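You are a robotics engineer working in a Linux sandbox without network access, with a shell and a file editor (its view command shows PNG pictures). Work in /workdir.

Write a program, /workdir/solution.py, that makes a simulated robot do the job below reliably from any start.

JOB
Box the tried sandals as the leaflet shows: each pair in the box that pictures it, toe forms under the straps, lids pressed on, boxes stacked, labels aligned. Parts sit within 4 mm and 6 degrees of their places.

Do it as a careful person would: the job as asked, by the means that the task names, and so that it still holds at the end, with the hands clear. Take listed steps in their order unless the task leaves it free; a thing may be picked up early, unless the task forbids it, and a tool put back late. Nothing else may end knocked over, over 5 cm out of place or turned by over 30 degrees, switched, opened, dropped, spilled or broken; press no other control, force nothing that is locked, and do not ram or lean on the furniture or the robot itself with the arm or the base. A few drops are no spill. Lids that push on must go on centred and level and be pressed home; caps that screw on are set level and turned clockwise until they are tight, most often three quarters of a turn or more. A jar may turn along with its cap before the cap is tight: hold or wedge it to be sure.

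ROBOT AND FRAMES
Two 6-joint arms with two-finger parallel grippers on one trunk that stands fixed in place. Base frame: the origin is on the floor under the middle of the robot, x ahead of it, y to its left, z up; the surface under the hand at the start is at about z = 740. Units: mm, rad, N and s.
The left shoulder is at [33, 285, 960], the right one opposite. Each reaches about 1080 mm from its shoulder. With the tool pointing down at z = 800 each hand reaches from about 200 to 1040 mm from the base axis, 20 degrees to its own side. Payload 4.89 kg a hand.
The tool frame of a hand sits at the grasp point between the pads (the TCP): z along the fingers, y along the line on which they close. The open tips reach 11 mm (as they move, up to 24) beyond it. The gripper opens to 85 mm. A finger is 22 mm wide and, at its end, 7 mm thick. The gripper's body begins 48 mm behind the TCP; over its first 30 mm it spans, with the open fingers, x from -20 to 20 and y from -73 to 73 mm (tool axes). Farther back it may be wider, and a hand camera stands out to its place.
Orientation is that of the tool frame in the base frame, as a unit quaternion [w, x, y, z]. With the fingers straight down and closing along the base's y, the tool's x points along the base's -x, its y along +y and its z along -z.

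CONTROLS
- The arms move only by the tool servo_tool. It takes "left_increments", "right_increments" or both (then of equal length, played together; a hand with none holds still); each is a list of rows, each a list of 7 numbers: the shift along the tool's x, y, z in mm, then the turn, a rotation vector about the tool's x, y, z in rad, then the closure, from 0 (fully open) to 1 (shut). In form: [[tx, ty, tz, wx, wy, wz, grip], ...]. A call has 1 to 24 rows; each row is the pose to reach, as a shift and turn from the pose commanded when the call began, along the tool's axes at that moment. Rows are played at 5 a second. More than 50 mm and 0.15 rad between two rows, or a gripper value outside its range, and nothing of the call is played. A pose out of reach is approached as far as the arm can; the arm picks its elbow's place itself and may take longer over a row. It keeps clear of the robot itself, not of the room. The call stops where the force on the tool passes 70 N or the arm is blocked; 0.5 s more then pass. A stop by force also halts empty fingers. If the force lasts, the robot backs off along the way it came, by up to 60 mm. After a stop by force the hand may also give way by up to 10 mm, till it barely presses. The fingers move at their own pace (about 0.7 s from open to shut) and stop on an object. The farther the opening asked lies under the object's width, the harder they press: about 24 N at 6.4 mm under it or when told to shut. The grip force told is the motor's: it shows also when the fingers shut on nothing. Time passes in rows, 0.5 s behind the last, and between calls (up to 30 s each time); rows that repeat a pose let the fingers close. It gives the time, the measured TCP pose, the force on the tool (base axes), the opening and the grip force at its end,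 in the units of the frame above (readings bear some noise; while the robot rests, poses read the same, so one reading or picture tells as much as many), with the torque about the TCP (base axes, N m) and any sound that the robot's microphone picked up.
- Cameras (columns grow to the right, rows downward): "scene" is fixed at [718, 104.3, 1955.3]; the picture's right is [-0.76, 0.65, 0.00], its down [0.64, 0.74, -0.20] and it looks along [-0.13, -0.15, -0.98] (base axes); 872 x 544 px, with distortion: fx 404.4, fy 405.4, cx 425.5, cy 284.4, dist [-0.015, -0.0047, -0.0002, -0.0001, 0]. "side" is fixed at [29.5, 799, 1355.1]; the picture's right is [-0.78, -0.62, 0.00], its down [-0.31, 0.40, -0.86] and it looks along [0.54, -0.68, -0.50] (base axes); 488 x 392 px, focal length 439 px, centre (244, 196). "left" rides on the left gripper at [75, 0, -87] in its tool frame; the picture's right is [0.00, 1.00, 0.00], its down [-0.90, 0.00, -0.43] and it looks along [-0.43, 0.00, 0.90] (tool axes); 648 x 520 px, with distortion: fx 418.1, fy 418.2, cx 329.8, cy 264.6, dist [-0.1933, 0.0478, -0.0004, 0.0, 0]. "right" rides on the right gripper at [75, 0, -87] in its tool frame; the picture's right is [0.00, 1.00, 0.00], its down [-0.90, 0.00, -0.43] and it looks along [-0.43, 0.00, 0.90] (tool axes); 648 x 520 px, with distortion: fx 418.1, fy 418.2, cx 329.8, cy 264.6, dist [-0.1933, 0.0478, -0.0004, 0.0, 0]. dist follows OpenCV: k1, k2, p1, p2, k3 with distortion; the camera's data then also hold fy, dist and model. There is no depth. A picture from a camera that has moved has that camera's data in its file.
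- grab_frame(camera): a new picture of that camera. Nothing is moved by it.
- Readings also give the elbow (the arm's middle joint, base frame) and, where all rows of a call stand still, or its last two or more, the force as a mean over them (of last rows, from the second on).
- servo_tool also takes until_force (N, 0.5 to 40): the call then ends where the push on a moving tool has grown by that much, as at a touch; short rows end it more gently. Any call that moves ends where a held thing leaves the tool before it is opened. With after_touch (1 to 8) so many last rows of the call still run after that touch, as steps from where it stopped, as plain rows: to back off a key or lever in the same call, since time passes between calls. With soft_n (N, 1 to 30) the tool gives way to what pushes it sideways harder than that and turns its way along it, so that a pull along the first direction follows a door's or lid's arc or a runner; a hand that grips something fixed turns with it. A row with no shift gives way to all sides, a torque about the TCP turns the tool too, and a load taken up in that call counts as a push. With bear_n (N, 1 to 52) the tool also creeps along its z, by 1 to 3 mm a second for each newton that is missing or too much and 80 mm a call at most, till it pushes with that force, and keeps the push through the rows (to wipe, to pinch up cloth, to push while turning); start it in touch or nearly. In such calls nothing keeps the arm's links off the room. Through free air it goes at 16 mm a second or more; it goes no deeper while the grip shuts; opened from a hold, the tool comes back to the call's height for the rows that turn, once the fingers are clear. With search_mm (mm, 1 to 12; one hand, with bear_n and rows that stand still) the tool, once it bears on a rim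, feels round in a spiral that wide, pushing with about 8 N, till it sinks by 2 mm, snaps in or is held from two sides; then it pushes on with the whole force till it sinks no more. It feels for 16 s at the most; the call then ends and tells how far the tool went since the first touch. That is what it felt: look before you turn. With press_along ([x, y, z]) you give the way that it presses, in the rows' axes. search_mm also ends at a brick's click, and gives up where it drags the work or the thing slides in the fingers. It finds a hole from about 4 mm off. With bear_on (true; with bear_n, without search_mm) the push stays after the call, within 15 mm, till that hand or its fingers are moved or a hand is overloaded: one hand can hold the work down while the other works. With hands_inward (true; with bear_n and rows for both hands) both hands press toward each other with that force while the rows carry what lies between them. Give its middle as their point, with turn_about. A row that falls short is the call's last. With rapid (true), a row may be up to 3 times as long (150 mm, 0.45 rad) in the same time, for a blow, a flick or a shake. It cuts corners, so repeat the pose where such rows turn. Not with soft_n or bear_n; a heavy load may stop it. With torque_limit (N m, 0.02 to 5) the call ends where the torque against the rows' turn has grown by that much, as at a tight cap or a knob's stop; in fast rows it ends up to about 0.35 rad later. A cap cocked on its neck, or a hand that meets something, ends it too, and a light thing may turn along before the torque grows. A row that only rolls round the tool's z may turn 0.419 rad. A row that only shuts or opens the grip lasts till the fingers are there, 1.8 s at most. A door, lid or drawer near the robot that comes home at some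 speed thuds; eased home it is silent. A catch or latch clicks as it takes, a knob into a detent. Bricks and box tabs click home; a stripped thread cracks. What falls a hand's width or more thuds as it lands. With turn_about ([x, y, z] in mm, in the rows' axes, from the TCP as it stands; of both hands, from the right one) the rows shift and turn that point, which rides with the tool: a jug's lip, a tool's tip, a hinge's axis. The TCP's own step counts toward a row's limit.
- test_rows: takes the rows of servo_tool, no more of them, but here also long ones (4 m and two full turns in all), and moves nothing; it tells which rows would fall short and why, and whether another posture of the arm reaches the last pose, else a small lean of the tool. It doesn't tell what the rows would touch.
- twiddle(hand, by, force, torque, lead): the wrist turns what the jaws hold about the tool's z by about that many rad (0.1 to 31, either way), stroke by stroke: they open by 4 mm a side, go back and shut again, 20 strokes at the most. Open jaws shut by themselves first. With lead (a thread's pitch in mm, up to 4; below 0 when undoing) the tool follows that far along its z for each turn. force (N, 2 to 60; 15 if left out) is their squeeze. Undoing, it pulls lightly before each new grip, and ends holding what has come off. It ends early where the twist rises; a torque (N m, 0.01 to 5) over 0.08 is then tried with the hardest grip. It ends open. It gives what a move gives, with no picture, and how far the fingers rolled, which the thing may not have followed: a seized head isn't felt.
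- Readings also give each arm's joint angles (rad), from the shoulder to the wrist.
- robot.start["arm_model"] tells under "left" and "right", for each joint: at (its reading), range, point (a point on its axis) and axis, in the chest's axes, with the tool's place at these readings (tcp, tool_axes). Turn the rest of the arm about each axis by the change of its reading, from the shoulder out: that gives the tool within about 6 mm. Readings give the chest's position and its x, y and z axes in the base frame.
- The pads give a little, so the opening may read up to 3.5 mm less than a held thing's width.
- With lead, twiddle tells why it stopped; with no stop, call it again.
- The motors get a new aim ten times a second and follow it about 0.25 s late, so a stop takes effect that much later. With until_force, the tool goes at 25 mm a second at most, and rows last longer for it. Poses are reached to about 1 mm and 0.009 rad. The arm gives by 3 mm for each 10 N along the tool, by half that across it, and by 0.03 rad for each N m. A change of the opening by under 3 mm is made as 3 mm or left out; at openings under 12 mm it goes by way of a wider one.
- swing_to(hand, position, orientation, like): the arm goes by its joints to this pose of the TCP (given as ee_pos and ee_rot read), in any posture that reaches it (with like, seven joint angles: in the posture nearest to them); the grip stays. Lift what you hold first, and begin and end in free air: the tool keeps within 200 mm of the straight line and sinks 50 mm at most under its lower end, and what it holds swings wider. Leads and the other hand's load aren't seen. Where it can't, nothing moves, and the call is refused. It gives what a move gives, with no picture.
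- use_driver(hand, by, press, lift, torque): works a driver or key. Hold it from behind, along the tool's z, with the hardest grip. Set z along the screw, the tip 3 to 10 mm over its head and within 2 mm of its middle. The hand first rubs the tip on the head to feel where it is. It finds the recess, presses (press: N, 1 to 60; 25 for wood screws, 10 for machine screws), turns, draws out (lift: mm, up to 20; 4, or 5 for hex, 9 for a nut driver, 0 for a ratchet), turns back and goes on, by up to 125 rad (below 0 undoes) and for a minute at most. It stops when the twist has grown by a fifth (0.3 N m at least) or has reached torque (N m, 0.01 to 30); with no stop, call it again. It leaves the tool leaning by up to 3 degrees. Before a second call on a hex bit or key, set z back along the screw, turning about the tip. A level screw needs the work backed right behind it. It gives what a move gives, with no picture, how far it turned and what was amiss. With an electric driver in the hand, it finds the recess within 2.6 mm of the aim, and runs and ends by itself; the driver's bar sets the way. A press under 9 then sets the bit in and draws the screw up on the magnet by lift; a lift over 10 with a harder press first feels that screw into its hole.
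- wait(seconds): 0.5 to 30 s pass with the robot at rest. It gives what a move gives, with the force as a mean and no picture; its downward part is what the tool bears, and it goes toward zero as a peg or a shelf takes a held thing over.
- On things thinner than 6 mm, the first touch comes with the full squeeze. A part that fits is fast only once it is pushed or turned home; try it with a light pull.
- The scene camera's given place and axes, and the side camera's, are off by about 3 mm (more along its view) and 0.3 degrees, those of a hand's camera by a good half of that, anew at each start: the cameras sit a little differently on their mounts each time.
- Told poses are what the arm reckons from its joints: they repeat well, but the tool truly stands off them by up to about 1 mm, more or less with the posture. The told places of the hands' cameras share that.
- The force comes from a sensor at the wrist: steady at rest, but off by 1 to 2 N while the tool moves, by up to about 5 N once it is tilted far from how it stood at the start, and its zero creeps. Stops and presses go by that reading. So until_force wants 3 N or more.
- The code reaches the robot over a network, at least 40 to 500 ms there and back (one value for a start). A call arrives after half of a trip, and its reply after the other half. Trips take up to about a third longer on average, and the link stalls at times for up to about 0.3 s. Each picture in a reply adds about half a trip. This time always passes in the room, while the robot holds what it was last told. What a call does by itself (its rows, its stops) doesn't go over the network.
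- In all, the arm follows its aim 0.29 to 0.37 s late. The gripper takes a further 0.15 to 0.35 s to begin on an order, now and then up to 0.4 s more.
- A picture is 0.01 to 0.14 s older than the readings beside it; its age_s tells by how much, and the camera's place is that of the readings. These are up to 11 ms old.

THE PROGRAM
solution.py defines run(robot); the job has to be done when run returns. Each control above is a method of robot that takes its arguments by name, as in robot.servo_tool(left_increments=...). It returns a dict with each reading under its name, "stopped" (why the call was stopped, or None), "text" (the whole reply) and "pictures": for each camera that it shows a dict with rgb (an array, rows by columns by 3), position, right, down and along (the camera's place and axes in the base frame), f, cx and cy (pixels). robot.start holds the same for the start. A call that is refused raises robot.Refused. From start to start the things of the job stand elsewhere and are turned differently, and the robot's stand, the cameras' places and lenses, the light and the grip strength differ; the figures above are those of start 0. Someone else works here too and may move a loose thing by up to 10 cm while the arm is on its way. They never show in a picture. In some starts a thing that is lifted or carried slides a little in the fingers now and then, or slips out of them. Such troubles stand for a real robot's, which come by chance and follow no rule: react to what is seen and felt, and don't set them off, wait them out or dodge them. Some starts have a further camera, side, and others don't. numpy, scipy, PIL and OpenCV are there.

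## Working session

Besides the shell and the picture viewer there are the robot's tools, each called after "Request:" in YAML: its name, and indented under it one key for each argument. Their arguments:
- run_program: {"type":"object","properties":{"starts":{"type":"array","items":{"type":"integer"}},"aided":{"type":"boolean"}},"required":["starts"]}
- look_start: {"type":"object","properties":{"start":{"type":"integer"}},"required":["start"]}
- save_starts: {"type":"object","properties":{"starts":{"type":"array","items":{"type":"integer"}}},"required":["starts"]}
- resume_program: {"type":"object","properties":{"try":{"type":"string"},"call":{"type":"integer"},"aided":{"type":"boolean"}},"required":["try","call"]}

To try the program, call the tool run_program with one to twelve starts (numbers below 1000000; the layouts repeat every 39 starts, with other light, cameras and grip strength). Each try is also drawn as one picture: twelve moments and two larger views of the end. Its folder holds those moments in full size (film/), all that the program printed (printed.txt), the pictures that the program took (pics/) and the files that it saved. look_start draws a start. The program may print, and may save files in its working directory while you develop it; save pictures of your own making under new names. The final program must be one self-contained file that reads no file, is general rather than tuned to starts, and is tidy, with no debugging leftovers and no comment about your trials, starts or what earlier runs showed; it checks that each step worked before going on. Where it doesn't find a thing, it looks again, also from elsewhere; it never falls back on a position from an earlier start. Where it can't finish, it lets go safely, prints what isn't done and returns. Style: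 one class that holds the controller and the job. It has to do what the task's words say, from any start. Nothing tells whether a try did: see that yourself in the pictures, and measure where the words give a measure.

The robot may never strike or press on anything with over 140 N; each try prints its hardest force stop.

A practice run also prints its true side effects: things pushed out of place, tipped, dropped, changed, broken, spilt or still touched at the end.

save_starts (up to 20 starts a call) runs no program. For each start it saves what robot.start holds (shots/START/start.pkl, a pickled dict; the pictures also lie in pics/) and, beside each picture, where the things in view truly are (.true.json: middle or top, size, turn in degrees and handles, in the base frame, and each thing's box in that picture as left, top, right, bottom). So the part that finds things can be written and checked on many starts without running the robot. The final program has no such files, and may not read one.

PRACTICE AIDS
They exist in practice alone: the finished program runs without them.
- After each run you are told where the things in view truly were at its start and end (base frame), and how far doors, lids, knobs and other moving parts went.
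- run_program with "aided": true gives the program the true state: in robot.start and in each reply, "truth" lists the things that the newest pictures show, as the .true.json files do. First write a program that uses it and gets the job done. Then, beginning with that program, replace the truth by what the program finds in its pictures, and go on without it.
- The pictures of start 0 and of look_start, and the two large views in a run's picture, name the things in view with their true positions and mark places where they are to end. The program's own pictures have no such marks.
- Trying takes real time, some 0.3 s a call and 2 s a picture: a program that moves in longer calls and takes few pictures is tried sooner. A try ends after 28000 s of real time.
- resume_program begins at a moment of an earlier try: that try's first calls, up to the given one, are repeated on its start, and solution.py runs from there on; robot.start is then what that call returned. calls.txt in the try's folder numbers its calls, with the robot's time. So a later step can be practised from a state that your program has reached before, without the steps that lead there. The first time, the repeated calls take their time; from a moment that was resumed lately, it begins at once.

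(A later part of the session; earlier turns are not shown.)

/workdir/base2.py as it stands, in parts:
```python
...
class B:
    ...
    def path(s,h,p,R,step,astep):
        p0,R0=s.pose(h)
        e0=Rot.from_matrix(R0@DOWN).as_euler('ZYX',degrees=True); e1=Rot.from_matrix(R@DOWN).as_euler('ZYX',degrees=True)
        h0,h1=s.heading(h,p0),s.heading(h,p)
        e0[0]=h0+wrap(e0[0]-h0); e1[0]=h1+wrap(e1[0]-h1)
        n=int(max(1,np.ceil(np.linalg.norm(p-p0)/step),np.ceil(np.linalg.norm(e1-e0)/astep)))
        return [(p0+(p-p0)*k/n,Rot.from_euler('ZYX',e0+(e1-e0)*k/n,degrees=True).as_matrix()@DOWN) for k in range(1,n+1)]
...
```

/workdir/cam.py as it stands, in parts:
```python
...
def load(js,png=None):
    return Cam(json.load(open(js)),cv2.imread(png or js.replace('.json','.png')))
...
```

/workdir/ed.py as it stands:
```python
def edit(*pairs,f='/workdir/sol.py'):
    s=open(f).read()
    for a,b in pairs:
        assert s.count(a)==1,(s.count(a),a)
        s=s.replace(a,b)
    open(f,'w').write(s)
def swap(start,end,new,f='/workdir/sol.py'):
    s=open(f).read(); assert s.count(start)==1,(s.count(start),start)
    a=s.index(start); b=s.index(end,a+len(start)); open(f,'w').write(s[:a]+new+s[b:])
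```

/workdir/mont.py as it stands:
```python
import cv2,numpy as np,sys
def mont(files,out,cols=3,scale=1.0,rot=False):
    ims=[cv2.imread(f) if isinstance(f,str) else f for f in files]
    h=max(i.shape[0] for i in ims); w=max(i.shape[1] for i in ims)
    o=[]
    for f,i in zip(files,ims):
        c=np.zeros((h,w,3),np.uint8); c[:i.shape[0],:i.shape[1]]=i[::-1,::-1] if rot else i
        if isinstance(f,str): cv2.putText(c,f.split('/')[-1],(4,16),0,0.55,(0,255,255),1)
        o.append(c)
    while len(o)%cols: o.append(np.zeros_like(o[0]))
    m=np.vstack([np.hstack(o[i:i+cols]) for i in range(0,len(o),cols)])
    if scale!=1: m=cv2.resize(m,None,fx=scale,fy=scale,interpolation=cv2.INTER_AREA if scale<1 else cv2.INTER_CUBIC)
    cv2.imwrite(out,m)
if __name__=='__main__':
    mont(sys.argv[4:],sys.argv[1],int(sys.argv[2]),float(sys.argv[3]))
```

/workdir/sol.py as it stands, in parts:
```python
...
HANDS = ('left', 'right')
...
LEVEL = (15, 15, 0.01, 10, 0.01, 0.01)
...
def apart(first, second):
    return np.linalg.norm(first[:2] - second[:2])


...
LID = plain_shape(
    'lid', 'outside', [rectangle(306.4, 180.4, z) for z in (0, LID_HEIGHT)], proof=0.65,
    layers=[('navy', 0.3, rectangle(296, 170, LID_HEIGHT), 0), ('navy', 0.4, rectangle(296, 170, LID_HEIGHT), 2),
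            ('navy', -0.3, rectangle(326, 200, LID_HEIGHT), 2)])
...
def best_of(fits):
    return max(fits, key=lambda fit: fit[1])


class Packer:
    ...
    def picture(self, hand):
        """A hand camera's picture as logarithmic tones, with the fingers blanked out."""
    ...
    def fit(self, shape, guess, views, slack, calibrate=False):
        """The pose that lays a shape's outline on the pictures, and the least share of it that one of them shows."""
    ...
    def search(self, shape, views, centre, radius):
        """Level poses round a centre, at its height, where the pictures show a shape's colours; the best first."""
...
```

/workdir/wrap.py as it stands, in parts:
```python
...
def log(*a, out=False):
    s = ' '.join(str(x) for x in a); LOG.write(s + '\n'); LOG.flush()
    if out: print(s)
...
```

```bash
cd /workdir && cut -c1-210 runs/074_start78/log.txt | head -150
```

```text
 > survey c0 t440 ()
 > find c9 t452 (lid, [ 762. -172.  749.   90.    0.    0.], [ 762. -172.  749.   90.    0.    0.])
    fit lid [7] g [ 762. -172.  749.   90.    0.    0.] -> [ 763.4 -176.8  748.8   89.9    0.1   -0.1] q 0.98 ERR [ 1.4  0.2 -0.2] -0.1 ttilt 0
    fit lid [7] g [ 762. -172.  749.   90.    0.    0.] -> [ 763.4 -176.9  749.    89.9    0.     0. ] q 0.99 ERR [ 1.4  0.1 -0. ] -0.1 ttilt 0
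    fit lid [7] g [ 763.4 -176.8  749.    89.9    0.     0. ] -> [ 763.4 -176.9  749.    89.9    0.     0. ] q 0.99 ERR [ 1.4  0.1 -0. ] -0.1 ttilt 0
 < find (right, [ 763.4 -176.9  749.    89.9    0.     0. ], v7)
 > press c12 t459 (right, [ 763.4 -176.9  749.    89.9    0.     0. ], 28.0, 10, [[ 0.  0.  0.]
 [ 0.  3.  0.]
 [ 0.  6.  0.]
 [ 0.  9.  0.]
 [ 0. 12.  0.]
 [ 0. 15.  0.]
 [ 0. 18.  0.]
 [ 0. 21.  0.]
 [ 0. 24.  0.]
 [ 0. 27.  0.]])
    !stop 14 stopped in row 7 (right hand): the force on the tool changed by as much as was asked; the commanded pose now lies on the row's line, as far along as t ('r', [763.7, -176.7, 800.6], [-0.9, -0.2, 0.3
    bear  ('r', [764.4, -151.1, 800.4], [-0.7, -4.3, 10.2])
 > find c16 t475 (lid, [ 763.4 -176.9  749.    89.9    0.     0. ], [ 763.4 -176.9  749.    89.9    0.     0. ])
    fit lid [8] g [ 763.4 -176.9  749.    89.9    0.     0. ] -> [ 764.7 -176.9  749.2   89.9    0.    -0. ] q 0.50 ERR [  0.7 -21.9   0.2] -0.1 ttilt 0
    fit lid [8] g [ 763.4 -176.9  749.    89.9    0.     0. ] -> [ 764.7 -176.9  749.    89.9    0.    -0. ] q 0.50 ERR [  0.7 -21.9  -0. ] -0.1 ttilt 0
    fit lid [8] g [ 764.7 -176.9  749.    89.9    0.     0. ] -> [ 764.7 -176.9  749.    89.9    0.    -0. ] q 0.50 ERR [  0.7 -21.9  -0. ] -0.1 ttilt 0
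    fit lid [8] g [ 765.4 -156.9  749.    90.     0.     0. ] -> [ 764.8 -154.9  748.9   89.9    0.    -0.3] q 0.74 ERR [ 0.7  0.1 -0.1] -0.1 ttilt 0
    fit lid [8] g [ 765.4 -156.9  749.    90.     0.     0. ] -> [ 764.8 -154.9  749.    89.9    0.    -0. ] q 0.75 ERR [ 0.8  0.1 -0. ] -0.1 ttilt 0
    fit lid [8] g [ 764.8 -154.9  749.    89.9    0.     0. ] -> [ 764.8 -154.9  749.    89.9    0.    -0. ] q 0.75 ERR [ 0.8  0.1 -0. ] -0.1 ttilt 0
    fit lid [9] g [ 764.8 -154.9  749.    89.9    0.    -0. ] -> [ 765.  -154.6  748.8   89.9    0.1   -0.1] q 0.75 ERR [ 1.   0.5 -0.2] -0.1 ttilt 0
    fit lid [9] g [ 764.8 -154.9  749.    89.9    0.     0. ] -> [ 765.  -154.6  749.    89.9    0.    -0. ] q 0.75 ERR [ 1.   0.4 -0. ] -0.1 ttilt 0
    fit lid [9] g [ 765.  -154.6  749.    89.9    0.     0. ] -> [ 765.  -154.6  749.    89.9    0.    -0. ] q 0.75 ERR [ 1.   0.4 -0. ] -0.1 ttilt 0
 < find (right, [ 765.  -154.6  749.    89.9    0.    -0. ], v9)
 > survey c20 t482 ()
 > close c29 t495 (box)
    > part_boxes c29 t495 ()
       > find c29 t495 (box, [ 490. -113.  749.    0.    0.    0.], [ 490. -113.  749.    0.    0.    0.], right, 130)
          fit box [16] g [ 490. -113.  749.    0.    0.    0.] -> [ 489.1 -113.   746.8   -0.3   -0.1   -0. ] q 0.12 ERR [-22.  -33.   -2.2] -0.3 ttilt 0
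          fit box [16] g [ 490. -113.  749.    0.    0.    0.] -> [ 490.4 -113.   749.    -2.    -0.     0. ] q 0.09 ERR [-20.6 -33.   -0. ] -2.0 ttilt 0
          fit box [16] g [ 489.1 -113.   749.    -0.3    0.     0. ] -> [ 490.4 -113.   749.    -2.    -0.     0. ] q 0.09 ERR [-20.6 -33.   -0. ] -2.0 ttilt 0
          fit box [16] g [516. -90. 749.   0.   0.   0.] -> [512.4 -80.7 749.    0.2   0.1  -0.6] q 0.86 ERR [ 1.5 -0.2 -0. ] 0.2 ttilt 0
          fit box [16] g [516. -90. 749.   0.   0.   0.] -> [512.5 -80.  749.    0.2  -0.   -0. ] q 0.84 ERR [ 1.5  0.  -0. ] 0.2 ttilt 0
          fit box [16] g [512.4 -80.7 749.    0.2   0.    0. ] -> [512.5 -80.  749.    0.2  -0.   -0. ] q 0.84 ERR [ 1.5  0.  -0. ] 0.2 ttilt 0
          fit box [17] g [512.5 -80.  749.    0.2  -0.   -0. ] -> [512.5 -80.6 749.3   0.2  -0.   -0.1] q 0.97 ERR [ 1.5 -0.5  0.3] 0.2 ttilt 0
          fit box [17] g [512.5 -80.  749.    0.2   0.    0. ] -> [512.5 -80.5 749.    0.2  -0.    0. ] q 0.98 ERR [ 1.5 -0.5  0. ] 0.2 ttilt 0
          fit box [17] g [512.5 -80.6 749.    0.2   0.    0. ] -> [512.5 -80.5 749.    0.2  -0.    0. ] q 0.98 ERR [ 1.5 -0.5  0. ] 0.2 ttilt 0
       < find (right, [512.5 -80.5 749.    0.2  -0.    0. ], v17)
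       > press c34 t507 (right, [512.5 -80.5 749.    0.2  -0.    0. ], 4.0, 10, [[  0.    0.    0. ]
 [  0.   -2.5   0. ]
 [  0.   -5.    0. ]
 [  0.   -7.5   0. ]
 [  0.  -10.    0. ]
 [  0.  -12.5   0. ]
 [  0.  -15.    0. ]
 [  0.  -17.5   0. ]
 [  0.  -20.    0. ]
 [  0.  -22.5   0. ]
 [  0.  -25.    0. ]
 [  0.  -27.5   0. ]
 [  0.  -30.    0. ]
 [ -0.  -32.5  -0. ]])
          !stop 36 stopped in row 7 (right hand): the force on the tool changed by as much as was asked; the commanded pose now lies on the row's line, as far along as t ('r', [512.9, -80.9, 776.7], [-0.7, 0.2,
          bear  ('r', [513.7, -111.8, 776.3], [1.2, 4.7, 9.3])
    < part_boxes True
    > part_boxes c38 t523 ()
       > find c38 t523 (box, [ 512.5 -112.9  749.     0.2   -0.     0. ], [ 512.5 -112.9  749.     0.2   -0.     0. ], right, 130)
          fit box [18] g [ 512.5 -112.9  749.     0.2   -0.     0. ] -> [ 513.  -112.1  749.2    0.4    0.    -0. ] q 0.98 ERR [ 1.  -0.1  0.2] -0.6 ttilt 0
          fit box [18] g [ 512.5 -112.9  749.     0.2    0.     0. ] -> [ 513.  -112.1  749.     0.4    0.     0. ] q 0.98 ERR [ 1.  -0.1  0. ] -0.6 ttilt 0
          fit box [18] g [ 513.  -112.1  749.     0.4    0.     0. ] -> [ 513.  -112.1  749.     0.4    0.     0. ] q 0.98 ERR [ 1.  -0.1  0. ] -0.6 ttilt 0
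       < find (right, [ 513.  -112.1  749.     0.4    0.     0. ], v18)
    < part_boxes False
    > find c40 t528 (lid, None, [490. 103. 749.   0.   0.   0.])
       fit lid [19] g [762. 168. 749.  90.   0.   0.] -> [761.8 166.8 749.3  90.3  -0.    0. ] q 0.82 ERR [-0.2 -0.2  0.3] 0.3 ttilt 0
       fit lid [19] g [762. 168. 749.  90.   0.   0.] -> [761.8 167.  749.   90.3  -0.   -0. ] q 0.81 ERR [-0.2  0.   0. ] 0.3 ttilt 0
       fit lid [19] g [761.8 166.8 749.   90.3   0.    0. ] -> [761.8 167.  749.   90.3  -0.   -0. ] q 0.81 ERR [-0.2  0.   0. ] 0.3 ttilt 0
    < find (left, [761.8 167.  749.  -89.7   0.    0. ], v19)
    > find c43 t540 (box, [490. 103. 749.   0.   0.   0.], [490. 103. 749.   0.   0.   0.], left, 130)
       fit box [20] g [490. 103. 749.   0.   0.   0.] -> [490.1 102.9 749.    0.3  -0.1   0.1] q 0.97 ERR [-0.  -0.1 -0. ] 0.3 ttilt 0
       fit box [20] g [490. 103. 749.   0.   0.   0.] -> [490.  102.9 749.    0.3  -0.    0. ] q 0.97 ERR [ 0.  -0.1 -0. ] 0.3 ttilt 0
       fit box [20] g [490.1 102.9 749.    0.3   0.    0. ] -> [490.  102.9 749.    0.3  -0.    0. ] q 0.97 ERR [ 0.  -0.1 -0. ] 0.3 ttilt 0
    < find (left, [490.  102.9 749.    0.3  -0.    0. ], v20)
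    > fit_lid c45 t545 (box, [array([761.8, 167. , 750. ,  90.3,   0. ,   0. ]), array([761.8, 167. , 794. ,  90.3,   0. ,   0. ]), array([761.8,  83.5, 865. ,  90.3,   0. ,   0. ]), array([460. , 102.9, 865. ,
       > take_lid c45 t545 ([761.8 167.  749.   90.3   0.    0. ])
          fit lid [21] g [761.8 167.  749.   90.3   0.    0. ] -> [762.5 165.7 749.   90.1  -0.   -0. ] q 0.90 ERR [ 0.5 -1.3  0. ] 0.1 ttilt 0
          fit lid [22] g [761.8 167.  749.   90.3   0.    0. ] -> [764.8 167.5 749.   89.2   0.   -0. ] q 0.22 ERR [2.8 0.5 0. ] -0.8 ttilt 0
   EXC in take_lid c48 v22: the lid has moved
    > recover c48 t552 ()
       > return_lid c48 t552 ()
          > drop_lid c48 t552 ()
          < drop_lid [762.  167.2 809.6  90.2  -0.   -0. ]
       < return_lid [762.  167.2 809.6  90.2  -0.   -0. ]
    < recover [762.  167.2 809.6  90.2  -0.   -0. ]
    > part_boxes c52 t558 ()
       > find c52 t558 (box, [ 513.  -112.1  749.     0.4    0.     0. ], [ 513.  -112.1  749.     0.4    0.     0. ], right, 130)
          fit box [23] g [ 513.  -112.1  749.     0.4    0.     0. ] -> [ 513.2 -112.2  749.2    0.4   -0.    -0. ] q 0.96 ERR [ 1.1 -0.2  0.2] -0.6 ttilt 0
          fit box [23] g [ 513.  -112.1  749.     0.4    0.     0. ] -> [ 513.2 -112.2  749.     0.4   -0.     0. ] q 0.96 ERR [ 1.2 -0.2  0. ] -0.6 ttilt 0
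          fit box [23] g [ 513.2 -112.2  749.     0.4    0.     0. ] -> [ 513.2 -112.2  749.     0.4   -0.     0. ] q 0.96 ERR [ 1.2 -0.2  0. ] -0.6 ttilt 0
       < find (right, [ 513.2 -112.2  749.     0.4   -0.     0. ], v23)
    < part_boxes False
    > lid_on c55 t566 (left, box)
    > find c58 t575 (lid, [762.  167.2 749.   90.2   0.    0. ], [490.  102.9 749.    0.3  -0.    0. ])
       fit lid [25] g [762.  167.2 749.   90.2   0.    0. ] -> [762.  167.  749.2  90.3  -0.1   0. ] q 0.80 ERR [ 0.  -0.1  0.2] 0.3 ttilt 0
       fit lid [25] g [762.  167.2 749.   90.2   0.    0. ] -> [762.  167.1 749.   90.3  -0.   -0. ] q 0.80 ERR [0.  0.1 0. ] 0.3 ttilt 0
       fit lid [25] g [762.  167.  749.   90.3   0.    0. ] -> [762.  167.1 749.   90.3  -0.   -0. ] q 0.80 ERR [0.  0.1 0. ] 0.3 ttilt 0
    < find (left, [762.  167.1 749.   90.3  -0.   -0. ], v25)
    > find c60 t580 (box, [490.  102.9 749.    0.3  -0.    0. ], [490.  102.9 749.    0.3  -0.    0. ], left, 130)
       fit box [26] g [490.  102.9 749.    0.3  -0.    0. ] -> [490.1 102.5 748.9   0.3   0.   -0. ] q 0.97 ERR [ 0.1 -0.5 -0.1] 0.3 ttilt 0
       fit box [26] g [490.  102.9 749.    0.3   0.    0. ] -> [490.1 102.5 749.    0.3   0.    0. ] q 0.97 ERR [ 0.1 -0.5 -0. ] 0.3 ttilt 0
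       fit box [26] g [490.1 102.5 749.    0.3   0.    0. ] -> [490.1 102.5 749.    0.3   0.    0. ] q 0.97 ERR [ 0.1 -0.5 -0. ] 0.3 ttilt 0
    < find (left, [490.1 102.5 749.    0.3   0.    0. ], v26)
    > fit_lid c62 t584 (box, [array([762. , 167.1, 750. ,  90.3,   0. ,   0. ]), array([762. , 167.1, 794. ,  90.3,   0. ,   0. ]), array([762. ,  83.6, 865. ,  90.3,   0. ,   0. ]), array([460.1, 102.5, 865. ,
       > take_lid c62 t584 ([762.  167.1 749.   90.3   0.    0. ])
          !short 63 right [762.9  -5.9 836. ] [767.4  -6.9 839.3] [-0.4  0.5 -1.1]
          fit lid [27] g [762.  167.1 749.   90.3   0.    0. ] -> [762.8 165.8 749.   90.2  -0.   -0. ] q 0.98 ERR [ 0.8 -1.2  0. ] 0.2 ttilt 0
          fit lid [28] g [762.  167.1 749.   90.3   0.    0. ] -> [763.8 167.  749.   89.6   0.    0. ] q 0.33 ERR [ 1.8 -0.   0. ] -0.4 ttilt 0
          !stop 66 stopped in row 11 (right hand): the force on the tool changed by as much as was asked; the commanded pose now lies on the row's line, as far along as  ('l', [761.0, 340.2, 797.7], [0.6, 0.2, 
          > make_way c66 t594 ([762.  167.1 749.   90.3   0.    0. ], right)
             > press c67 t596 (left, [762.  167.1 749.   90.3   0.    0. ], 28.0, 10, [array([0., 0., 0.]), array([ 0., -5.,  0.]), array([  0.1, -10. ,   0. ]), array([  0.1, -15. ,   0. ]), array([  0.1, -20.
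                !short 68 right [ 330. -560. 1080.] [ 328.  -558.6 1078.1] [-0.6  0.4  0. ]
                !stop 70 stopped in row 7 (left hand): the force on the tool changed by as much as was asked; the commanded pose now lies on the row's line, as far along as th ('l', [762.5, 167.1, 801.3], [1.0,
                bear  ('l', [763.5, 164.9, 800.9], [0.4, -3.6, 9.4])
   EXC in take_lid c72 v28: something was in the way to the lid
    > recover c72 t616 ()
    > part_boxes c73 t617 ()
       > find c73 t617 (box, [ 513.2 -112.2  749.     0.4   -0.     0. ], [ 513.2 -112.2  749.     0.4   -0.     0. ], right, 130)
          fit box [29] g [ 513.2 -112.2  749.     0.4   -0.     0. ] -> [ 512.9 -112.3  749.1    0.4    0.1   -0. ] q 0.97 ERR [ 1.  -0.3  0.1] -0.6 ttilt 0
          fit box [29] g [ 513.2 -112.2  749.     0.4    0.     0. ] -> [ 512.9 -112.3  749.     0.4    0.     0. ] q 0.98 ERR [ 0.9 -0.3  0. ] -0.6 ttilt 0
          fit box [29] g [ 512.9 -112.3  749.     0.4    0.     0. ] -> [ 512.9 -112.3  749.     0.4    0.     0. ] q 0.98 ERR [ 0.9 -0.3  0. ] -0.6 ttilt 0
       < find (right, [ 512.9 -112.3  749.     0.4    0.     0. ], v29)
    < part_boxes False
    > lid_on c76 t626 (left, box)
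    > find c79 t636 (lid, None, [490.1 102.5 749.    0.3   0.    0. ])
       fit lid [31] g [ 768.1 -150.5  749.    90.     0.     0. ] -> [ 765.  -150.5  749.    89.9   -0.1   -0.3] q 0.51 ERR [ 0.9 20.5  0. ] -0.1 ttilt 0
       fit lid [31] g [ 768.1 -150.5  749.    90.     0.     0. ] -> [ 764.9 -150.4  749.    89.9   -0.    -0. ] q 0.51 ERR [ 0.9 20.6  0. ] -0.1 ttilt 0
       fit lid [31] g [ 765.  -150.5  749.    89.9    0.     0. ] -> [ 764.9 -150.4  749.    89.9   -0.    -0. ] q 0.51 ERR [ 0.9 20.6  0. ] -0.1 ttilt 0
       fit lid [31] g [ 767.1 -172.5  749.    90.     0.     0. ] -> [ 765.  -171.9  748.8   89.9   -0.1   -0.2] q 0.93 ERR [ 0.9 -0.9 -0.2] -0.1 ttilt 0
       fit lid [31] g [ 767.1 -172.5  749.    90.     0.     0. ] -> [ 764.9 -171.8  749.    89.9   -0.    -0. ] q 0.93 ERR [ 0.9 -0.8 -0. ] -0.1 ttilt 0
       fit lid [31] g [ 765.  -171.9  749.    89.9    0.     0. ] -> [ 764.9 -171.8  749.    89.9   -0.    -0. ] q 0.93 ERR [ 0.9 -0.8 -0. ] -0.1 ttilt 0
       fit lid [32] g [ 764.9 -171.8  749.    89.9   -0.    -0. ] -> [ 765.2 -171.7  748.9   90.     0.1   -0.1] q 0.94 ERR [ 1.1 -0.7 -0.1] -0.0 ttilt 0
       fit lid [32] g [ 764.9 -171.8  749.    89.9    0.     0. ] -> [ 765.1 -171.8  749.    90.     0.    -0. ] q 0.94 ERR [ 1.1 -0.8 -0. ] -0.0 ttilt 0
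       fit lid [32] g [ 765.2 -171.7  749.    90.     0.     0. ] -> [ 765.1 -171.8  749.    90.     0.    -0. ] q 0.94 ERR [ 1.1 -0.8 -0. ] -0.0 ttilt 0
    < find (right, [ 765.1 -171.8  749.    90.     0.    -0. ], v32)
    > find c84 t650 (box, [490.1 102.5 749.    0.3   0.    0. ], [490.1 102.5 749.    0.3   0.    0. ], left, 130)
       fit box [33] g [490.1 102.5 749.    0.3   0.    0. ] -> [490.  103.  748.9   0.2  -0.    0.1] q 0.97 ERR [ 0.  -0.1 -0.1] 0.2 ttilt 0
       fit box [33] g [490.1 102.5 749.    0.3   0.    0. ] -> [490.  102.9 749.    0.3   0.    0. ] q 0.96 ERR [ 0.  -0.1 -0. ] 0.3 ttilt 0
       fit box [33] g [490.  103.  749.    0.2   0.    0. ] -> [490.  102.9 749.    0.3   0.    0. ] q 0.96 ERR [ 0.  -0.1 -0. ] 0.3 ttilt 0
    < find (left, [490.  102.9 749.    0.3   0.    0. ], v33)
    > fit_lid c87 t660 (box, [array([ 765.1, -171.8,  750. ,   90. ,    0. ,    0. ]), array([ 765.1, -171.8,  794. ,   90. ,    0. ,    0. ]), array([765.1, -85.9, 865. ,  90. ,   0. ,   0. ]), array([460. , 1
       > take_lid c87 t660 ([ 765.1 -171.8  749.    90.     0.     0. ])
          fit lid [34] g [ 765.1 -171.8  749.    90.     0.     0. ] -> [ 764.8 -172.5  749.    90.3   -0.     0. ] q 0.87 ERR [ 0.8 -1.5 -0. ] 0.3 ttilt 0
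          fit lid [35] g [ 765.1 -171.8  749.    90.     0.     0. ] -> [ 765.3 -171.2  749.    89.9    0.    -0. ] q 0.99 ERR [ 1.3 -0.2 -0. ] -0.1 ttilt 0
          bear [ 766.2 -171.6  749.5   89.9   -0.     0. ] ('l', [766.6, -7.4, 776.6], [0.5, 18.6, 1.3]) ('r', [765.9, -335.9, 776.4], [-0.7, -18.6, -0.5])
       bear [ 765.  -171.7  792.9   89.8    0.1    0.1] ('l', [765.6, -7.4, 819.7], [0.3, 18.1, 0.1]) ('r', [764.5, -336.0, 820.0], [-0.7, -18.0, -1.4])
       bear [764.8 -86.2 865.1  90.    0.3   0. ] ('l', [764.9, 78.0, 891.2], [0.3, 18.0, -0.2]) ('r', [764.7, -250.2, 893.0], [-0.7, -17.9, -1.9])
```

```bash
cd /workdir && python - <<'E'
import glob,re
best=[];worst=[]
for f in glob.glob('runs/0[67]*/log.txt'):
    L=open(f).read().splitlines()
    for i,l in enumerate(L):
        if '> take_lid' in l:
            q=[float(re.search(r' q ([\d.]+)',x).group(1)) for x in L[i+1:i+6] if 'fit lid' in x][:2]
            if len(q)==2: best.append((max(q),f[5:-8])); worst.append((min(q),f[5:-8]))
print(len(best),sorted(best)[:8]); print(sorted(worst)[:8])
E
sed -n '150,$p' runs/074_start78/log.txt | grep -v 'fit \|^ \[' | cut -c1-170 | head -70
```

```text
68 [(0.9, '074_start78'), (0.93, '063_start38'), (0.93, '064_start49'), (0.94, '064_start55'), (0.96, '063_start33'), (0.96, '064_start40'), (0.96, '065_start63'), (0.96, '071_start30')]
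[(0.22, '074_start78'), (0.33, '074_start78'), (0.75, '064_start43'), (0.8, '065_start61'), (0.81, '064_start54'), (0.82, '064_start40'), (0.83, '071_start35'), (0.84, '065_start52')]
       bear [764.8 -86.2 865.1  90.    0.3   0. ] ('l', [764.9, 78.0, 891.2], [0.3, 18.0, -0.2]) ('r', [764.7, -250.2, 893.0], [-0.7, -17.9, -1.9])
       bear [662.6 -23.7 865.1  90.1   0.5  -0. ] ('l', [662.4, 140.9, 890.8], [0.7, 17.5, 0.7]) ('r', [662.7, -187.8, 893.4], [-0.5, -17.6, -1.7])
       bear [561.4  39.6 865.   89.9   0.3  -0. ] ('l', [561.7, 204.1, 891.2], [0.5, 18.2, 1.2]) ('r', [561.1, -124.6, 892.8], [-0.2, -17.6, -1.7])
       bear [459.4 102.1 864.6  90.   -0.1  -0.1] ('l', [459.2, 266.4, 891.7], [0.4, 18.0, 1.2]) ('r', [459.4, -62.3, 891.4], [0.1, -18.0, -1.9])
       bear [460.6 102.3 865.8 104.9   0.   -0.1] ('l', [418.2, 261.1, 892.7], [-3.5, 17.4, 0.7]) ('r', [502.9, -56.6, 892.8], [3.8, -17.6, -1.9])
       bear [461.8 102.8 864.7 120.4   0.3  -0.3] ('l', [378.6, 244.6, 890.7], [-8.5, 15.4, 0.8]) ('r', [544.7, -38.9, 892.7], [8.2, -15.4, -1.3])
       bear [462.6 103.9 865.5 135.2   0.4  -0. ] ('l', [345.8, 219.7, 891.3], [-12.5, 13.3, 0.7]) ('r', [579.2, -11.7, 893.7], [12.5, -13.4, -1.6])
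       bear [462.7 104.2 865.9 150.3   0.5  -0.2] ('l', [319.6, 185.7, 891.6], [-14.3, 9.0, 0.5]) ('r', [605.3, 22.8, 894.2], [14.9, -9.0, -1.7])
       bear [462.  105.5 865.4 165.2   0.4  -0.1] ('l', [303.0, 147.4, 891.3], [-18.2, 5.6, 0.6]) ('r', [620.7, 63.5, 893.5], [17.3, -5.8, -1.6])
       bear [460.7 104.2 866.  180.   -0.   -0.1] ('l', [296.3, 104.2, 893.1], [-18.9, -0.1, 0.7]) ('r', [625.1, 104.2, 892.9], [18.3, 0.0, -0.6])
       bear [ 489.2  102.4  857.  -179.7   -0.1   -0. ] ('l', [324.9, 101.4, 884.3], [-18.7, 0.0, 0.4]) ('r', [653.5, 103.3, 883.7], [18.1, 0.0, -0.5])
       > lid_miss c104 t742 (box)
       < lid_miss [  1.5   1.  -10.5  -0.7]
       bear [490.5 104.1 856.2 179.8  -0.   -0.1] ('l', [326.2, 104.5, 883.3], [-18.4, 0.1, 0.3]) ('r', [654.9, 103.6, 883.1], [17.9, -0.3, -1.3])
       > lid_miss c107 t745 (box)
       < lid_miss [ 0.3  0.1 -9.8 -0.1]
       bear [491.3 103.9 840.  179.9  -0.2  -0.1] ('l', [327.0, 104.1, 867.4], [-18.5, 0.2, 0.7]) ('r', [655.7, 103.7, 866.5], [17.8, -0.9, -0.8])
TEXT time: 752.8 left joints allow a turn about the tool's z of: [3.665, -2.443] right joints allow a turn about the tool's z of: [5.585, -0.349] heard: snap
       bear [491.1 103.7 819.6 179.9   0.    0.1] ('l', [326.7, 104.0, 846.6], [-18.6, 1.1, 1.5]) ('r', [655.5, 103.4, 846.6], [19.3, 1.7, 1.7])
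       > drop_lid c111 t753 ()
          !short 112 left [319.1 104.  846.6] [322.2 104.2 847.6] [ 0.3 -0.4  0.8]
          !short 112 right [663.1 103.4 846.6] [659.3 104.3 843. ] [-0.5 -0.3  0. ]
       < drop_lid [491.1 103.7 819.6 179.9   0.    0.1]
    > part_boxes c114 t758 ()
       > find c114 t758 (box, [ 512.9 -112.3  749.     0.4    0.     0. ], [ 512.9 -112.3  749.     0.4    0.     0. ], right, 130)
          !short 115 left [ 330.  560. 1080.] [ 327.5  561.  1078.8] [ 0.2 -0.1  0. ]
       < find (right, [ 512.8 -112.4  749.     0.5    0.     0. ], v40)
    < part_boxes False
    > lid_on c117 t766 (left, box)
       !short 119 left [ 490.1   88.4 1035. ] [ 492.6   88.9 1033.8] [ 0.2 -0.3  0.2]
    < lid_on [ 490.7  102.   818.4 -179.7    0.    -0. ]
    > press c120 t775 (left, [ 490.7  102.   818.4 -179.7    0.    -0. ], 28.0, 20, [[0. 0. 0.]
       !stop 122 stopped in row 7 (left hand): the force on the tool changed by as much as was asked; the commanded pose now lies on the row's line, as far along as th ('
       bear  ('l', [491.6, 102.5, 870.6], [-3.6, 1.7, 19.8])
    > part_boxes c124 t790 ()
       > find c124 t790 (box, [ 512.8 -112.4  749.     0.5    0.     0. ], [ 512.8 -112.4  749.     0.5    0.     0. ], right, 130)
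       < find (right, [ 513.1 -112.3  749.     0.4    0.     0. ], v42)
    < part_boxes False
    > lid_on c127 t798 (left, box)
    < lid_on [ 491.1  102.   818.4 -179.7    0.    -0. ]
 > stack c130 t808 ()
    > find c130 t808 (closed box, [490.  102.9 819.    0.3   0.    0. ], [490.  102.9 819.    0.3   0.    0. ], left, 130)
    < find (left, [491.3 101.7 819.    0.3  -0.    0. ], v44)
    > find c132 t811 (closed box, [491.3 101.7 819.    0.3  -0.    0. ], [491.3 101.7 819.    0.3  -0.    0. ], right, 130)
    < find (right, [492.6 101.  819.   -0.1  -0.    0. ], v45)
    > install c135 t821 (box, [491.3 101.7 847.    0.3   0.    0. ], (1.4, 1.4, 0.8), [ 513.1 -112.3  749.     0.4    0.     0. ])
       > find c135 t821 (box, [ 513.1 -112.3  749.     0.4    0.     0. ], [491.3 101.7 847.    0.3   0.    0. ], None)
       < find (right, [ 513.2 -112.3  749.     0.4    0.     0. ], v46)
       > pick c137 t824 (right, box, grip0, [ 513.2 -112.3  749.     0.4    0.     0. ], v46, [ 513.2 -112.3  749.     0.4    0.     0. ])
          > load_offset c142 t837 ()
          < load_offset [ 0.   0.1  0.  -0.   0.  -0.2]
       < pick True
       < pick w 2.8 [-0.1  0.   0.3] grasp [ -0.5 -85.9  70.    0.1  -0.    0.1]
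       > set_down c143 t837 ([492.6 101.  847.   -0.1   0.    0. ])
          > load_offset c144 t843 ()
          < load_offset [ 0.  -0.  -0.   0.  -0.   0.2]
          > load_offset c147 t850 ()
          < load_offset [ 0.  -0.1 -0.   0.  -0.   0.2]
          > let_go c150 t854 (right, 21) 2.8 38.2 [ 0.6  0.4 -0.6]
       > find c152 t858 (box, [492.6 101.  847.   -0.1   0.    0. ], [491.3 101.7 847.    0.3   0.    0. ], right)
       < find (right, [492.9 100.6 847.   -0.1  -0.    0. ], v51)
    < install (right, [492.9 100.6 847.   -0.1  -0.    0. ])
```

```bash
cd /workdir && cat > tmp/e.py <<'E'
import sys; sys.path.insert(0,'.')
from ed import edit
edit(('''        for hand in HANDS:
            seen, proof = self.fit(LID, lid, [self.picture(hand)], LEVEL)
            if lying and (proof < 0.3 or apart(seen, lid) > 6):
                raise RuntimeError('the lid has moved')
''','''        seen, proof = best_of(self.fit(LID, lid, [self.picture(hand)], LEVEL) for hand in HANDS)
        if lying and (proof < 0.65 or apart(seen, lid) > 6):
            raise RuntimeError('the lid has moved')
'''))
E
python tmp/e.py; cp sol.py solution.py; cp sol.py tmp/sol_075.py; ls shots | wc -l; python - <<'E'
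import glob,json,numpy as np
for d in sorted(glob.glob('shots/*'),key=lambda s:int(s.split('/')[1])):
    n=int(d.split('/')[1])
    if n>38: continue
    T={}
    for f in glob.glob(d+'/**/*.true.json',recursive=True):
        j=json.load(open(f)); j=j if isinstance(j,list) else j.get('things',j)
        for t in j:
            c=t.get('centre') or t.get('middle'); T[(t['name'],round(c[0]/5),round(c[1]/5))]=(np.array(c),t.get('yaw'))
    box=[v for k,v in T.items() if k[0].startswith('coral sandal box')]
    if not box: print(n,'nobox'); continue
    b=box[0][0]; out=[]
    for k,(c,y) in T.items():
        if 'teal' in k[0]:
            gap=abs(c[1]-b[1])-87; cam=-np.cos(np.radians(y))*np.sign(b[1]-c[1])
            if gap<230: out.append(f'teal gap {gap:.0f} dx {c[0]-b[0]:.0f} cam_toward {cam>0}')
        if 'form' in k[0]:
            g=max(abs(c[1]-b[1])-87,abs(c[0]-b[0])-150)
            if g<150: out.append(f'form gap {g:.0f}')
    print(n,b[:2],out)
E
```

```text
39
0 [490. 103.] ['teal gap 190 dx -27 cam_toward False']
1 [390.   3.] ['teal gap 213 dx -27 cam_toward False']
2 [440.  53.] ['teal gap 217 dx -3 cam_toward False']
3 [440. 153.] ['teal gap 190 dx -27 cam_toward False']
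4 [540. 203.] ['teal gap 212 dx -57 cam_toward True']
5 [490.   3.] ['teal gap 190 dx -27 cam_toward False']
6 [390. 103.] []
7 [540. 103.] []
8 [440. 153.] ['teal gap 190 dx -27 cam_toward False']
9 [540.  53.] ['teal gap 190 dx -27 cam_toward False']
10 [540.   3.] ['teal gap 207 dx -45 cam_toward True']
11 [390.  53.] ['teal gap 217 dx -65 cam_toward True']
12 [390. 103.] ['teal gap 190 dx -27 cam_toward False']
13 [440. 153.] ['teal gap 190 dx -27 cam_toward False']
14 [490.  53.] ['teal gap 214 dx -50 cam_toward False']
15 [490.   3.] ['teal gap 229 dx -22 cam_toward True']
16 [490.  53.] ['teal gap 190 dx -27 cam_toward False']
17 [540. 203.] ['teal gap 190 dx -27 cam_toward False']
18 [440. 103.] ['teal gap 190 dx -27 cam_toward False']
19 [390.  53.] ['teal gap 222 dx -50 cam_toward False']
20 [440. 103.] ['teal gap 190 dx -27 cam_toward False']
21 [540. 103.] ['teal gap 190 dx -27 cam_toward False']
22 [390. 203.] ['teal gap 190 dx -27 cam_toward False']
23 [490. 153.] ['teal gap 224 dx -12 cam_toward True']
24 [440. 103.] ['teal gap 190 dx -27 cam_toward False']
25 [390.   3.] ['teal gap 221 dx -40 cam_toward False']
26 [490. 203.] ['teal gap 190 dx -27 cam_toward False']
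27 [540. 153.] ['teal gap 190 dx -27 cam_toward False']
28 [540.  53.] []
29 [490. 103.] ['teal gap 190 dx -27 cam_toward False']
30 [490.  53.] []
31 [490.  53.] ['teal gap 218 dx -39 cam_toward True']
32 [390. 203.] ['teal gap 205 dx -7 cam_toward False']
33 [440. 103.] ['teal gap 190 dx -27 cam_toward False']
34 [540. 153.] ['teal gap 190 dx -27 cam_toward False']
35 [490. 203.] ['teal gap 190 dx -27 cam_toward False']
36 [440. 103.] ['teal gap 190 dx -27 cam_toward False']
37 [490.  53.] []
38 [590. 153.] ['teal gap 190 dx -27 cam_toward False']
```

Request:
run_program:
  starts: [81,82,83,84,85,86]
  aided: false

```text
start 81: the program ran to its end; ended at 1121 s after 465 calls; force stops 0; side effects: none; picture: runs/075_start81/film.png
truly, at the start (base frame, mm): coral slide sandal middle [423.0, -395.0, 775.0], turned 2.0 degrees; toe form middle [607.0, 453.0, 758.0], turned 18.0 degrees; coral slide sandal middle [437.0, 320.0, 775.0], turned 177.0 degrees; toe form middle [604.0, -353.0, 758.0], turned 170.0 degrees; lagoon sandal box middle [440.0, -63.0, 797.0], turned -90.0 degrees; teal cross-strap sandal middle [413.0, 430.0, 774.0], turned -177.0 degrees; toe form middle [729.0, 494.0, 756.0], turned 153.0 degrees; teal cross-strap sandal middle [437.0, -230.0, 774.0], turned 3.0 degrees; toe form middle [744.0, -386.0, 758.0], turned -174.0 degrees; navy box lid middle [712.0, 217.0, 763.0], turned 180.0 degrees; navy box lid middle [712.0, -127.0, 763.0], turned 180.0 degrees; number one cube middle [580.0, -484.0, 754.0], turned -88.0 degrees; number nine cube middle [642.0, -484.0, 754.0], turned -89.0 degrees; coral sandal box middle [440.0, 153.0, 797.0], turned -90.0 degrees; number three cube middle [704.0, -484.0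, 754.0], turned -92.0 degrees; number nine cube middle [580.0, -546.0, 754.0], turned -94.0 degrees
truly, at the end (base frame, mm): coral slide sandal middle [439.0, 195.0, 779.0], turned 0.0 degrees; toe form middle [464.0, 197.0, 774.0], turned -179.0 degrees; toe form middle [465.0, 196.0, 872.0], turned 179.0 degrees; lagoon sandal box middle [441.0, 152.0, 895.0], turned -90.0 degrees; teal cross-strap sandal middle [441.0, 196.0, 876.0], turned -1.0 degrees; toe form middle [416.0, 110.0, 774.0], turned 0.0 degrees; teal cross-strap sandal middle [440.0, 110.0, 876.0], turned 180.0 degrees; toe form middle [415.0, 111.0, 872.0], turned -179.0 degrees; navy box lid middle [440.0, 153.0, 833.0], turned -90.0 degrees; navy box lid middle [441.0, 152.0, 931.0], turned -90.0 degrees; number nine cube middle [580.0, -546.0, 754.0], turned -94.0 degrees; number two cube middle [580.0, -608.0, 754.0], turned -85.0 degrees; number one cube middle [580.0, -484.0, 754.0], turned -88.0 degrees; number nine cube middle [580.0, -670.0, 754.0], turned -90.0 degrees

start 82: the program ran to its end; ended at 1204 s after 508 calls; force stops 0; side effects: none; picture: runs/075_start82/film.png
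truly, at the start (base frame, mm): coral slide sandal middle [529.0, -305.0, 775.0], turned 176.0 degrees; toe form middle [710.0, 501.0, 758.0], turned -49.0 degrees; coral slide sandal middle [537.0, 370.0, 775.0], turned 177.0 degrees; toe form middle [720.0, -340.0, 758.0], turned -121.0 degrees; lagoon sandal box middle [540.0, -13.0, 797.0], turned -90.0 degrees; teal cross-strap sandal middle [483.0, 502.0, 774.0], turned -5.0 degrees; toe form middle [891.0, 481.0, 758.0], turned -93.0 degrees; teal cross-strap sandal middle [537.0, -180.0, 774.0], turned 3.0 degrees; toe form middle [820.0, -352.0, 757.0], turned 155.0 degrees; navy box lid middle [812.0, 267.0, 763.0], turned 180.0 degrees; navy box lid middle [812.0, -77.0, 763.0], turned 180.0 degrees; coral sandal box middle [540.0, 203.0, 797.0], turned -90.0 degrees; returns board middle [640.0, 95.0, 744.0], turned -90.0 degrees; number one cube middle [680.0, -434.0, 754.0], turned -88.0 degrees
truly, at the end (base frame, mm): coral slide sandal middle [541.0, 246.0, 779.0], turned 1.0 degrees; toe form middle [566.0, 247.0, 774.0], turned 2.0 degrees; coral slide sandal middle [540.0, 160.0, 779.0], turned 180.0 degrees; toe form middle [565.0, 248.0, 872.0], turned 2.0 degrees; lagoon sandal box middle [540.0, 203.0, 895.0], turned -89.0 degrees; teal cross-strap sandal middle [540.0, 246.0, 876.0], turned 0.0 degrees; toe form middle [516.0, 161.0, 774.0], turned -179.0 degrees; teal cross-strap sandal middle [542.0, 161.0, 876.0], turned 180.0 degrees; toe form middle [519.0, 163.0, 872.0], turned -1.0 degrees; navy box lid middle [541.0, 203.0, 833.0], turned -90.0 degrees; navy box lid middle [540.0, 203.0, 931.0], turned -89.0 degrees

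start 83: the program ran to its end; ended at 1189 s after 480 calls; force stops 0; side effects: none; picture: runs/075_start83/film.png
truly, at the start (base frame, mm): coral slide sandal middle [463.0, -490.0, 775.0], turned -3.0 degrees; toe form middle [650.0, 316.0, 758.0], turned 100.0 degrees; coral slide sandal middle [487.0, 170.0, 775.0], turned 177.0 degrees; toe form middle [630.0, -518.0, 758.0], turned -71.0 degrees; lagoon sandal box middle [490.0, -213.0, 797.0], turned -90.0 degrees; teal cross-strap sandal middle [463.0, 280.0, 774.0], turned -177.0 degrees; toe form middle [822.0, 349.0, 754.0], turned 180.0 degrees; teal cross-strap sandal middle [487.0, -380.0, 774.0], turned 3.0 degrees; toe form middle [865.0, -511.0, 756.0], turned 144.0 degrees; navy box lid middle [762.0, 67.0, 763.0], turned 180.0 degrees; navy box lid middle [762.0, -277.0, 763.0], turned 180.0 degrees; coral sandal box middle [490.0, 3.0, 797.0], turned -90.0 degrees; number one cube middle [630.0, -634.0, 754.0], turned -88.0 degrees; number nine cube middle [692.0, -634.0, 754.0], turned -89.0 degrees; returns board middle [590.0, -105.0, 744.0], turned -90.0 degrees; number three cube middle [754.0, -634.0, 754.0], turned -92.0 degrees
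truly, at the end (base frame, mm): coral slide sandal middle [489.0, 45.0, 779.0], turned 0.0 degrees; toe form middle [513.0, 45.0, 774.0], turned 179.0 degrees; toe form middle [515.0, 49.0, 872.0], turned 0.0 degrees; lagoon sandal box middle [491.0, 2.0, 895.0], turned -90.0 degrees; teal cross-strap sandal middle [491.0, 47.0, 876.0], turned 0.0 degrees; toe form middle [465.0, -39.0, 774.0], turned 0.0 degrees; teal cross-strap sandal middle [490.0, -41.0, 876.0], turned 180.0 degrees; toe form middle [467.0, -40.0, 872.0], turned 2.0 degrees; navy box lid middle [490.0, 2.0, 833.0], turned -90.0 degrees; navy box lid middle [491.0, 2.0, 931.0], turned -90.0 degrees

start 84: the program ran to its end; ended at 284 s after 116 calls; force stops 0; side effects: none; picture: runs/075_start84/film.png
truly, at the start (base frame, mm): coral slide sandal middle [339.0, -418.0, 775.0], turned -3.0 degrees; toe form middle [567.0, 420.0, 758.0], turned 140.0 degrees; coral slide sandal middle [387.0, 270.0, 775.0], turned 177.0 degrees; toe form middle [539.0, -433.0, 758.0], turned 52.0 degrees; lagoon sandal box middle [390.0, -113.0, 797.0], turned -90.0 degrees; teal cross-strap sandal middle [327.0, 423.0, 774.0], turned 1.0 degrees; toe form middle [679.0, 445.0, 756.0], turned -159.0 degrees; teal cross-strap sandal middle [387.0, -280.0, 774.0], turned 3.0 degrees; toe form middle [645.0, -392.0, 758.0], turned 104.0 degrees; navy box lid middle [662.0, 167.0, 763.0], turned 180.0 degrees; navy box lid middle [662.0, -177.0, 763.0], turned 180.0 degrees; coral sandal box middle [390.0, 103.0, 797.0], turned -90.0 degrees; boxing leaflet middle [878.0, -15.0, 873.0], turned -90.0 degrees; returns board middle [490.0, -5.0, 744.0], turned -90.0 degrees;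 number one cube middle [530.0, -534.0, 754.0], turned -88.0 degrees
truly, at the end (base frame, mm): coral slide sandal middle [339.0, -418.0, 775.0], turned -3.0 degrees; toe form middle [567.0, 420.0, 758.0], turned 140.0 degrees; coral slide sandal middle [387.0, 270.0, 775.0], turned 177.0 degrees; toe form middle [539.0, -433.0, 758.0], turned 52.0 degrees; lagoon sandal box middle [390.0, -113.0, 797.0], turned -90.0 degrees; teal cross-strap sandal middle [327.0, 423.0, 774.0], turned 1.0 degrees; toe form middle [679.0, 445.0, 756.0], turned -159.0 degrees; teal cross-strap sandal middle [387.0, -280.0, 774.0], turned 3.0 degrees; toe form middle [645.0, -392.0, 758.0], turned 104.0 degrees; navy box lid middle [662.0, 167.0, 763.0], turned 180.0 degrees; navy box lid middle [662.0, -177.0, 763.0], turned 180.0 degrees; number one cube middle [530.0, -534.0, 754.0], turned -88.0 degrees; number nine cube middle [530.0, -596.0, 754.0], turned -94.0 degrees; number two cube middle [530.0, -658.0, 754.0], turned -85.0 degrees; number nine cube middle [530.0, -720.0, 754.0], turned -90.0 degrees; number nine cube middle [592.0, -534.0, 754.0], turned -89.0 degrees
Stopped: no box was found. Not done: finding the boxes, boxing the coral pair, the coral pair's toe forms, the first lid, stacking the boxes, boxing the teal pair, the teal pair's toe forms, the second lid, squaring up the stack.

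start 85: the program ran to its end; ended at 1101 s after 456 calls; force stops 0; side effects: none; picture: runs/075_start85/film.png
truly, at the start (base frame, mm): coral slide sandal middle [493.0, -461.0, 773.0], turned -10.0 degrees; toe form middle [735.0, 385.0, 758.0], turned -174.0 degrees; coral slide sandal middle [537.0, 271.0, 775.0], turned 177.0 degrees; toe form middle [732.0, -458.0, 756.0], turned -56.0 degrees; lagoon sandal box middle [540.0, -113.0, 797.0], turned -90.0 degrees; teal cross-strap sandal middle [554.0, 428.0, 774.0], turned -4.0 degrees; toe form middle [842.0, 416.0, 758.0], turned -89.0 degrees; teal cross-strap sandal middle [537.0, -280.0, 774.0], turned 3.0 degrees; toe form middle [830.0, -451.0, 756.0], turned 6.0 degrees; navy box lid middle [812.0, 167.0, 763.0], turned -180.0 degrees; navy box lid middle [812.0, -177.0, 763.0], turned -180.0 degrees; coral sandal box middle [540.0, 103.0, 797.0], turned -90.0 degrees; returns board middle [640.0, -5.0, 744.0], turned -90.0 degrees; number one cube middle [680.0, -534.0, 754.0], turned -88.0 degrees; number nine cube middle [742.0, -534.0, 754.0], turned -89.0 degrees; number nine cube middle [680.0, -596.0, 754.0], turned -94.0 degrees
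truly, at the end (base frame, mm): coral slide sandal middle [538.0, 147.0, 779.0], turned 0.0 degrees; toe form middle [563.0, 149.0, 774.0], turned -179.0 degrees; coral slide sandal middle [539.0, 60.0, 779.0], turned 179.0 degrees; toe form middle [563.0, 149.0, 872.0], turned 0.0 degrees; lagoon sandal box middle [540.0, 103.0, 895.0], turned -90.0 degrees; teal cross-strap sandal middle [539.0, 148.0, 876.0], turned 0.0 degrees; toe form middle [516.0, 62.0, 774.0], turned -178.0 degrees; toe form middle [514.0, 62.0, 872.0], turned 0.0 degrees; navy box lid middle [540.0, 104.0, 833.0], turned -90.0 degrees; navy box lid middle [540.0, 103.0, 931.0], turned -90.0 degrees

start 86: the program ran to its end; ended at 1343 s after 544 calls; force stops 0; side effects: none; picture: runs/075_start86/film.png
truly, at the start (base frame, mm): coral slide sandal middle [413.0, -340.0, 775.0], turned -3.0 degrees; toe form middle [582.0, 476.0, 758.0], turned 92.0 degrees; coral slide sandal middle [437.0, 320.0, 775.0], turned 177.0 degrees; toe form middle [582.0, -378.0, 758.0], turned -75.0 degrees; lagoon sandal box middle [440.0, -63.0, 797.0], turned -90.0 degrees; teal cross-strap sandal middle [413.0, 430.0, 774.0], turned -177.0 degrees; toe form middle [749.0, 492.0, 756.0], turned 9.0 degrees; teal cross-strap sandal middle [437.0, -230.0, 774.0], turned 3.0 degrees; toe form middle [768.0, -408.0, 756.0], turned 59.0 degrees; navy box lid middle [712.0, 217.0, 763.0], turned 180.0 degrees; navy box lid middle [712.0, -127.0, 763.0], turned 180.0 degrees; coral sandal box middle [440.0, 153.0, 797.0], turned -90.0 degrees; returns board middle [540.0, 45.0, 744.0], turned -90.0 degrees
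truly, at the end (base frame, mm): coral slide sandal middle [440.0, 197.0, 779.0], turned 1.0 degrees; toe form middle [464.0, 199.0, 774.0], turned -177.0 degrees; coral slide sandal middle [440.0, 110.0, 779.0], turned 179.0 degrees; toe form middle [466.0, 201.0, 872.0], turned 2.0 degrees; lagoon sandal box middle [442.0, 153.0, 895.0], turned -90.0 degrees; teal cross-strap sandal middle [441.0, 198.0, 876.0], turned 1.0 degrees; toe form middle [416.0, 111.0, 774.0], turned -178.0 degrees; toe form middle [385.0, 126.0, 872.0], turned -14.0 degrees; navy box lid middle [441.0, 153.0, 833.0], turned -90.0 degrees; navy box lid middle [442.0, 153.0, 931.0], turned -90.0 degrees; number nine cube middle [580.0, -546.0, 754.0], turned -94.0 degrees; number two cube middle [580.0, -608.0, 754.0], turned -85.0 degrees; number one cube middle [580.0, -484.0, 754.0], turned -88.0 degrees; number nine cube middle [580.0, -670.0, 754.0], turned -90.0 degrees
The teal right sandal or its toe form seems to be over 4 mm off its place.
```

```bash
cd /workdir; P=runs/075_start84/pics; ls $P/*.png | xargs -n1 basename | tr '\n' ' '; python mont.py tmp/m.png 4 0.62 $(ls $P/*.png | grep -v 000_ | head -12); P=runs/075_start86/pics; echo; ls $P/*.png | xargs -n1 basename | tail -50 | tr '\n' ' '
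```

```text
000_left.png 000_right.png 000_scene.png 000_side.png 002_left.png 003_right.png 006_left.png 007_right.png 009_left.png 010_right.png 014_right.png 018_left.png 021_left.png 022_right.png 024_left.png 025_right.png 028_left.png 029_right.png 033_left.png 036_left.png 040_right.png 044_left.png 048_right.png 051_left.png 052_right.png 054_left.png 055_right.png 058_left.png 059_right.png 063_right.png 067_left.png 070_left.png 071_right.png 073_left.png 074_right.png 077_left.png 078_right.png 082_left.png 085_left.png 089_right.png 093_left.png 097_right.png 099_left.png 100_right.png 102_left.png 103_right.png 106_left.png 107_right.png 111_right.png 115_left.png 117_left.png 118_right.png 120_left.png 121_right.png 123_left.png 124_right.png 128_left.png 130_left.png 134_right.png 137_left.png 141_right.png 
382_right.png 386_right.png 392_right.png 395_right.png 397_right.png 399_right.png 401_right.png 405_right.png 409_right.png 412_right.png 418_right.png 420_right.png 422_right.png 426_right.png 428_right.png 431_right.png 438_right.png 440_right.png 451_right.png 457_right.png 460_right.png 462_right.png 464_right.png 468_right.png 471_right.png 474_right.png 481_right.png 485_right.png 492_right.png 500_right.png 509_right.png 518_right.png 521_right.png 523_right.png 531_right.png 534_right.png 537_left.png 543_left.png 546_left.png 547_right.png 564_left.png 565_right.png 567_left.png 568_right.png 570_left.png 571_right.png 580_left.png 586_left.png 588_left.png 597_left.png 
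```

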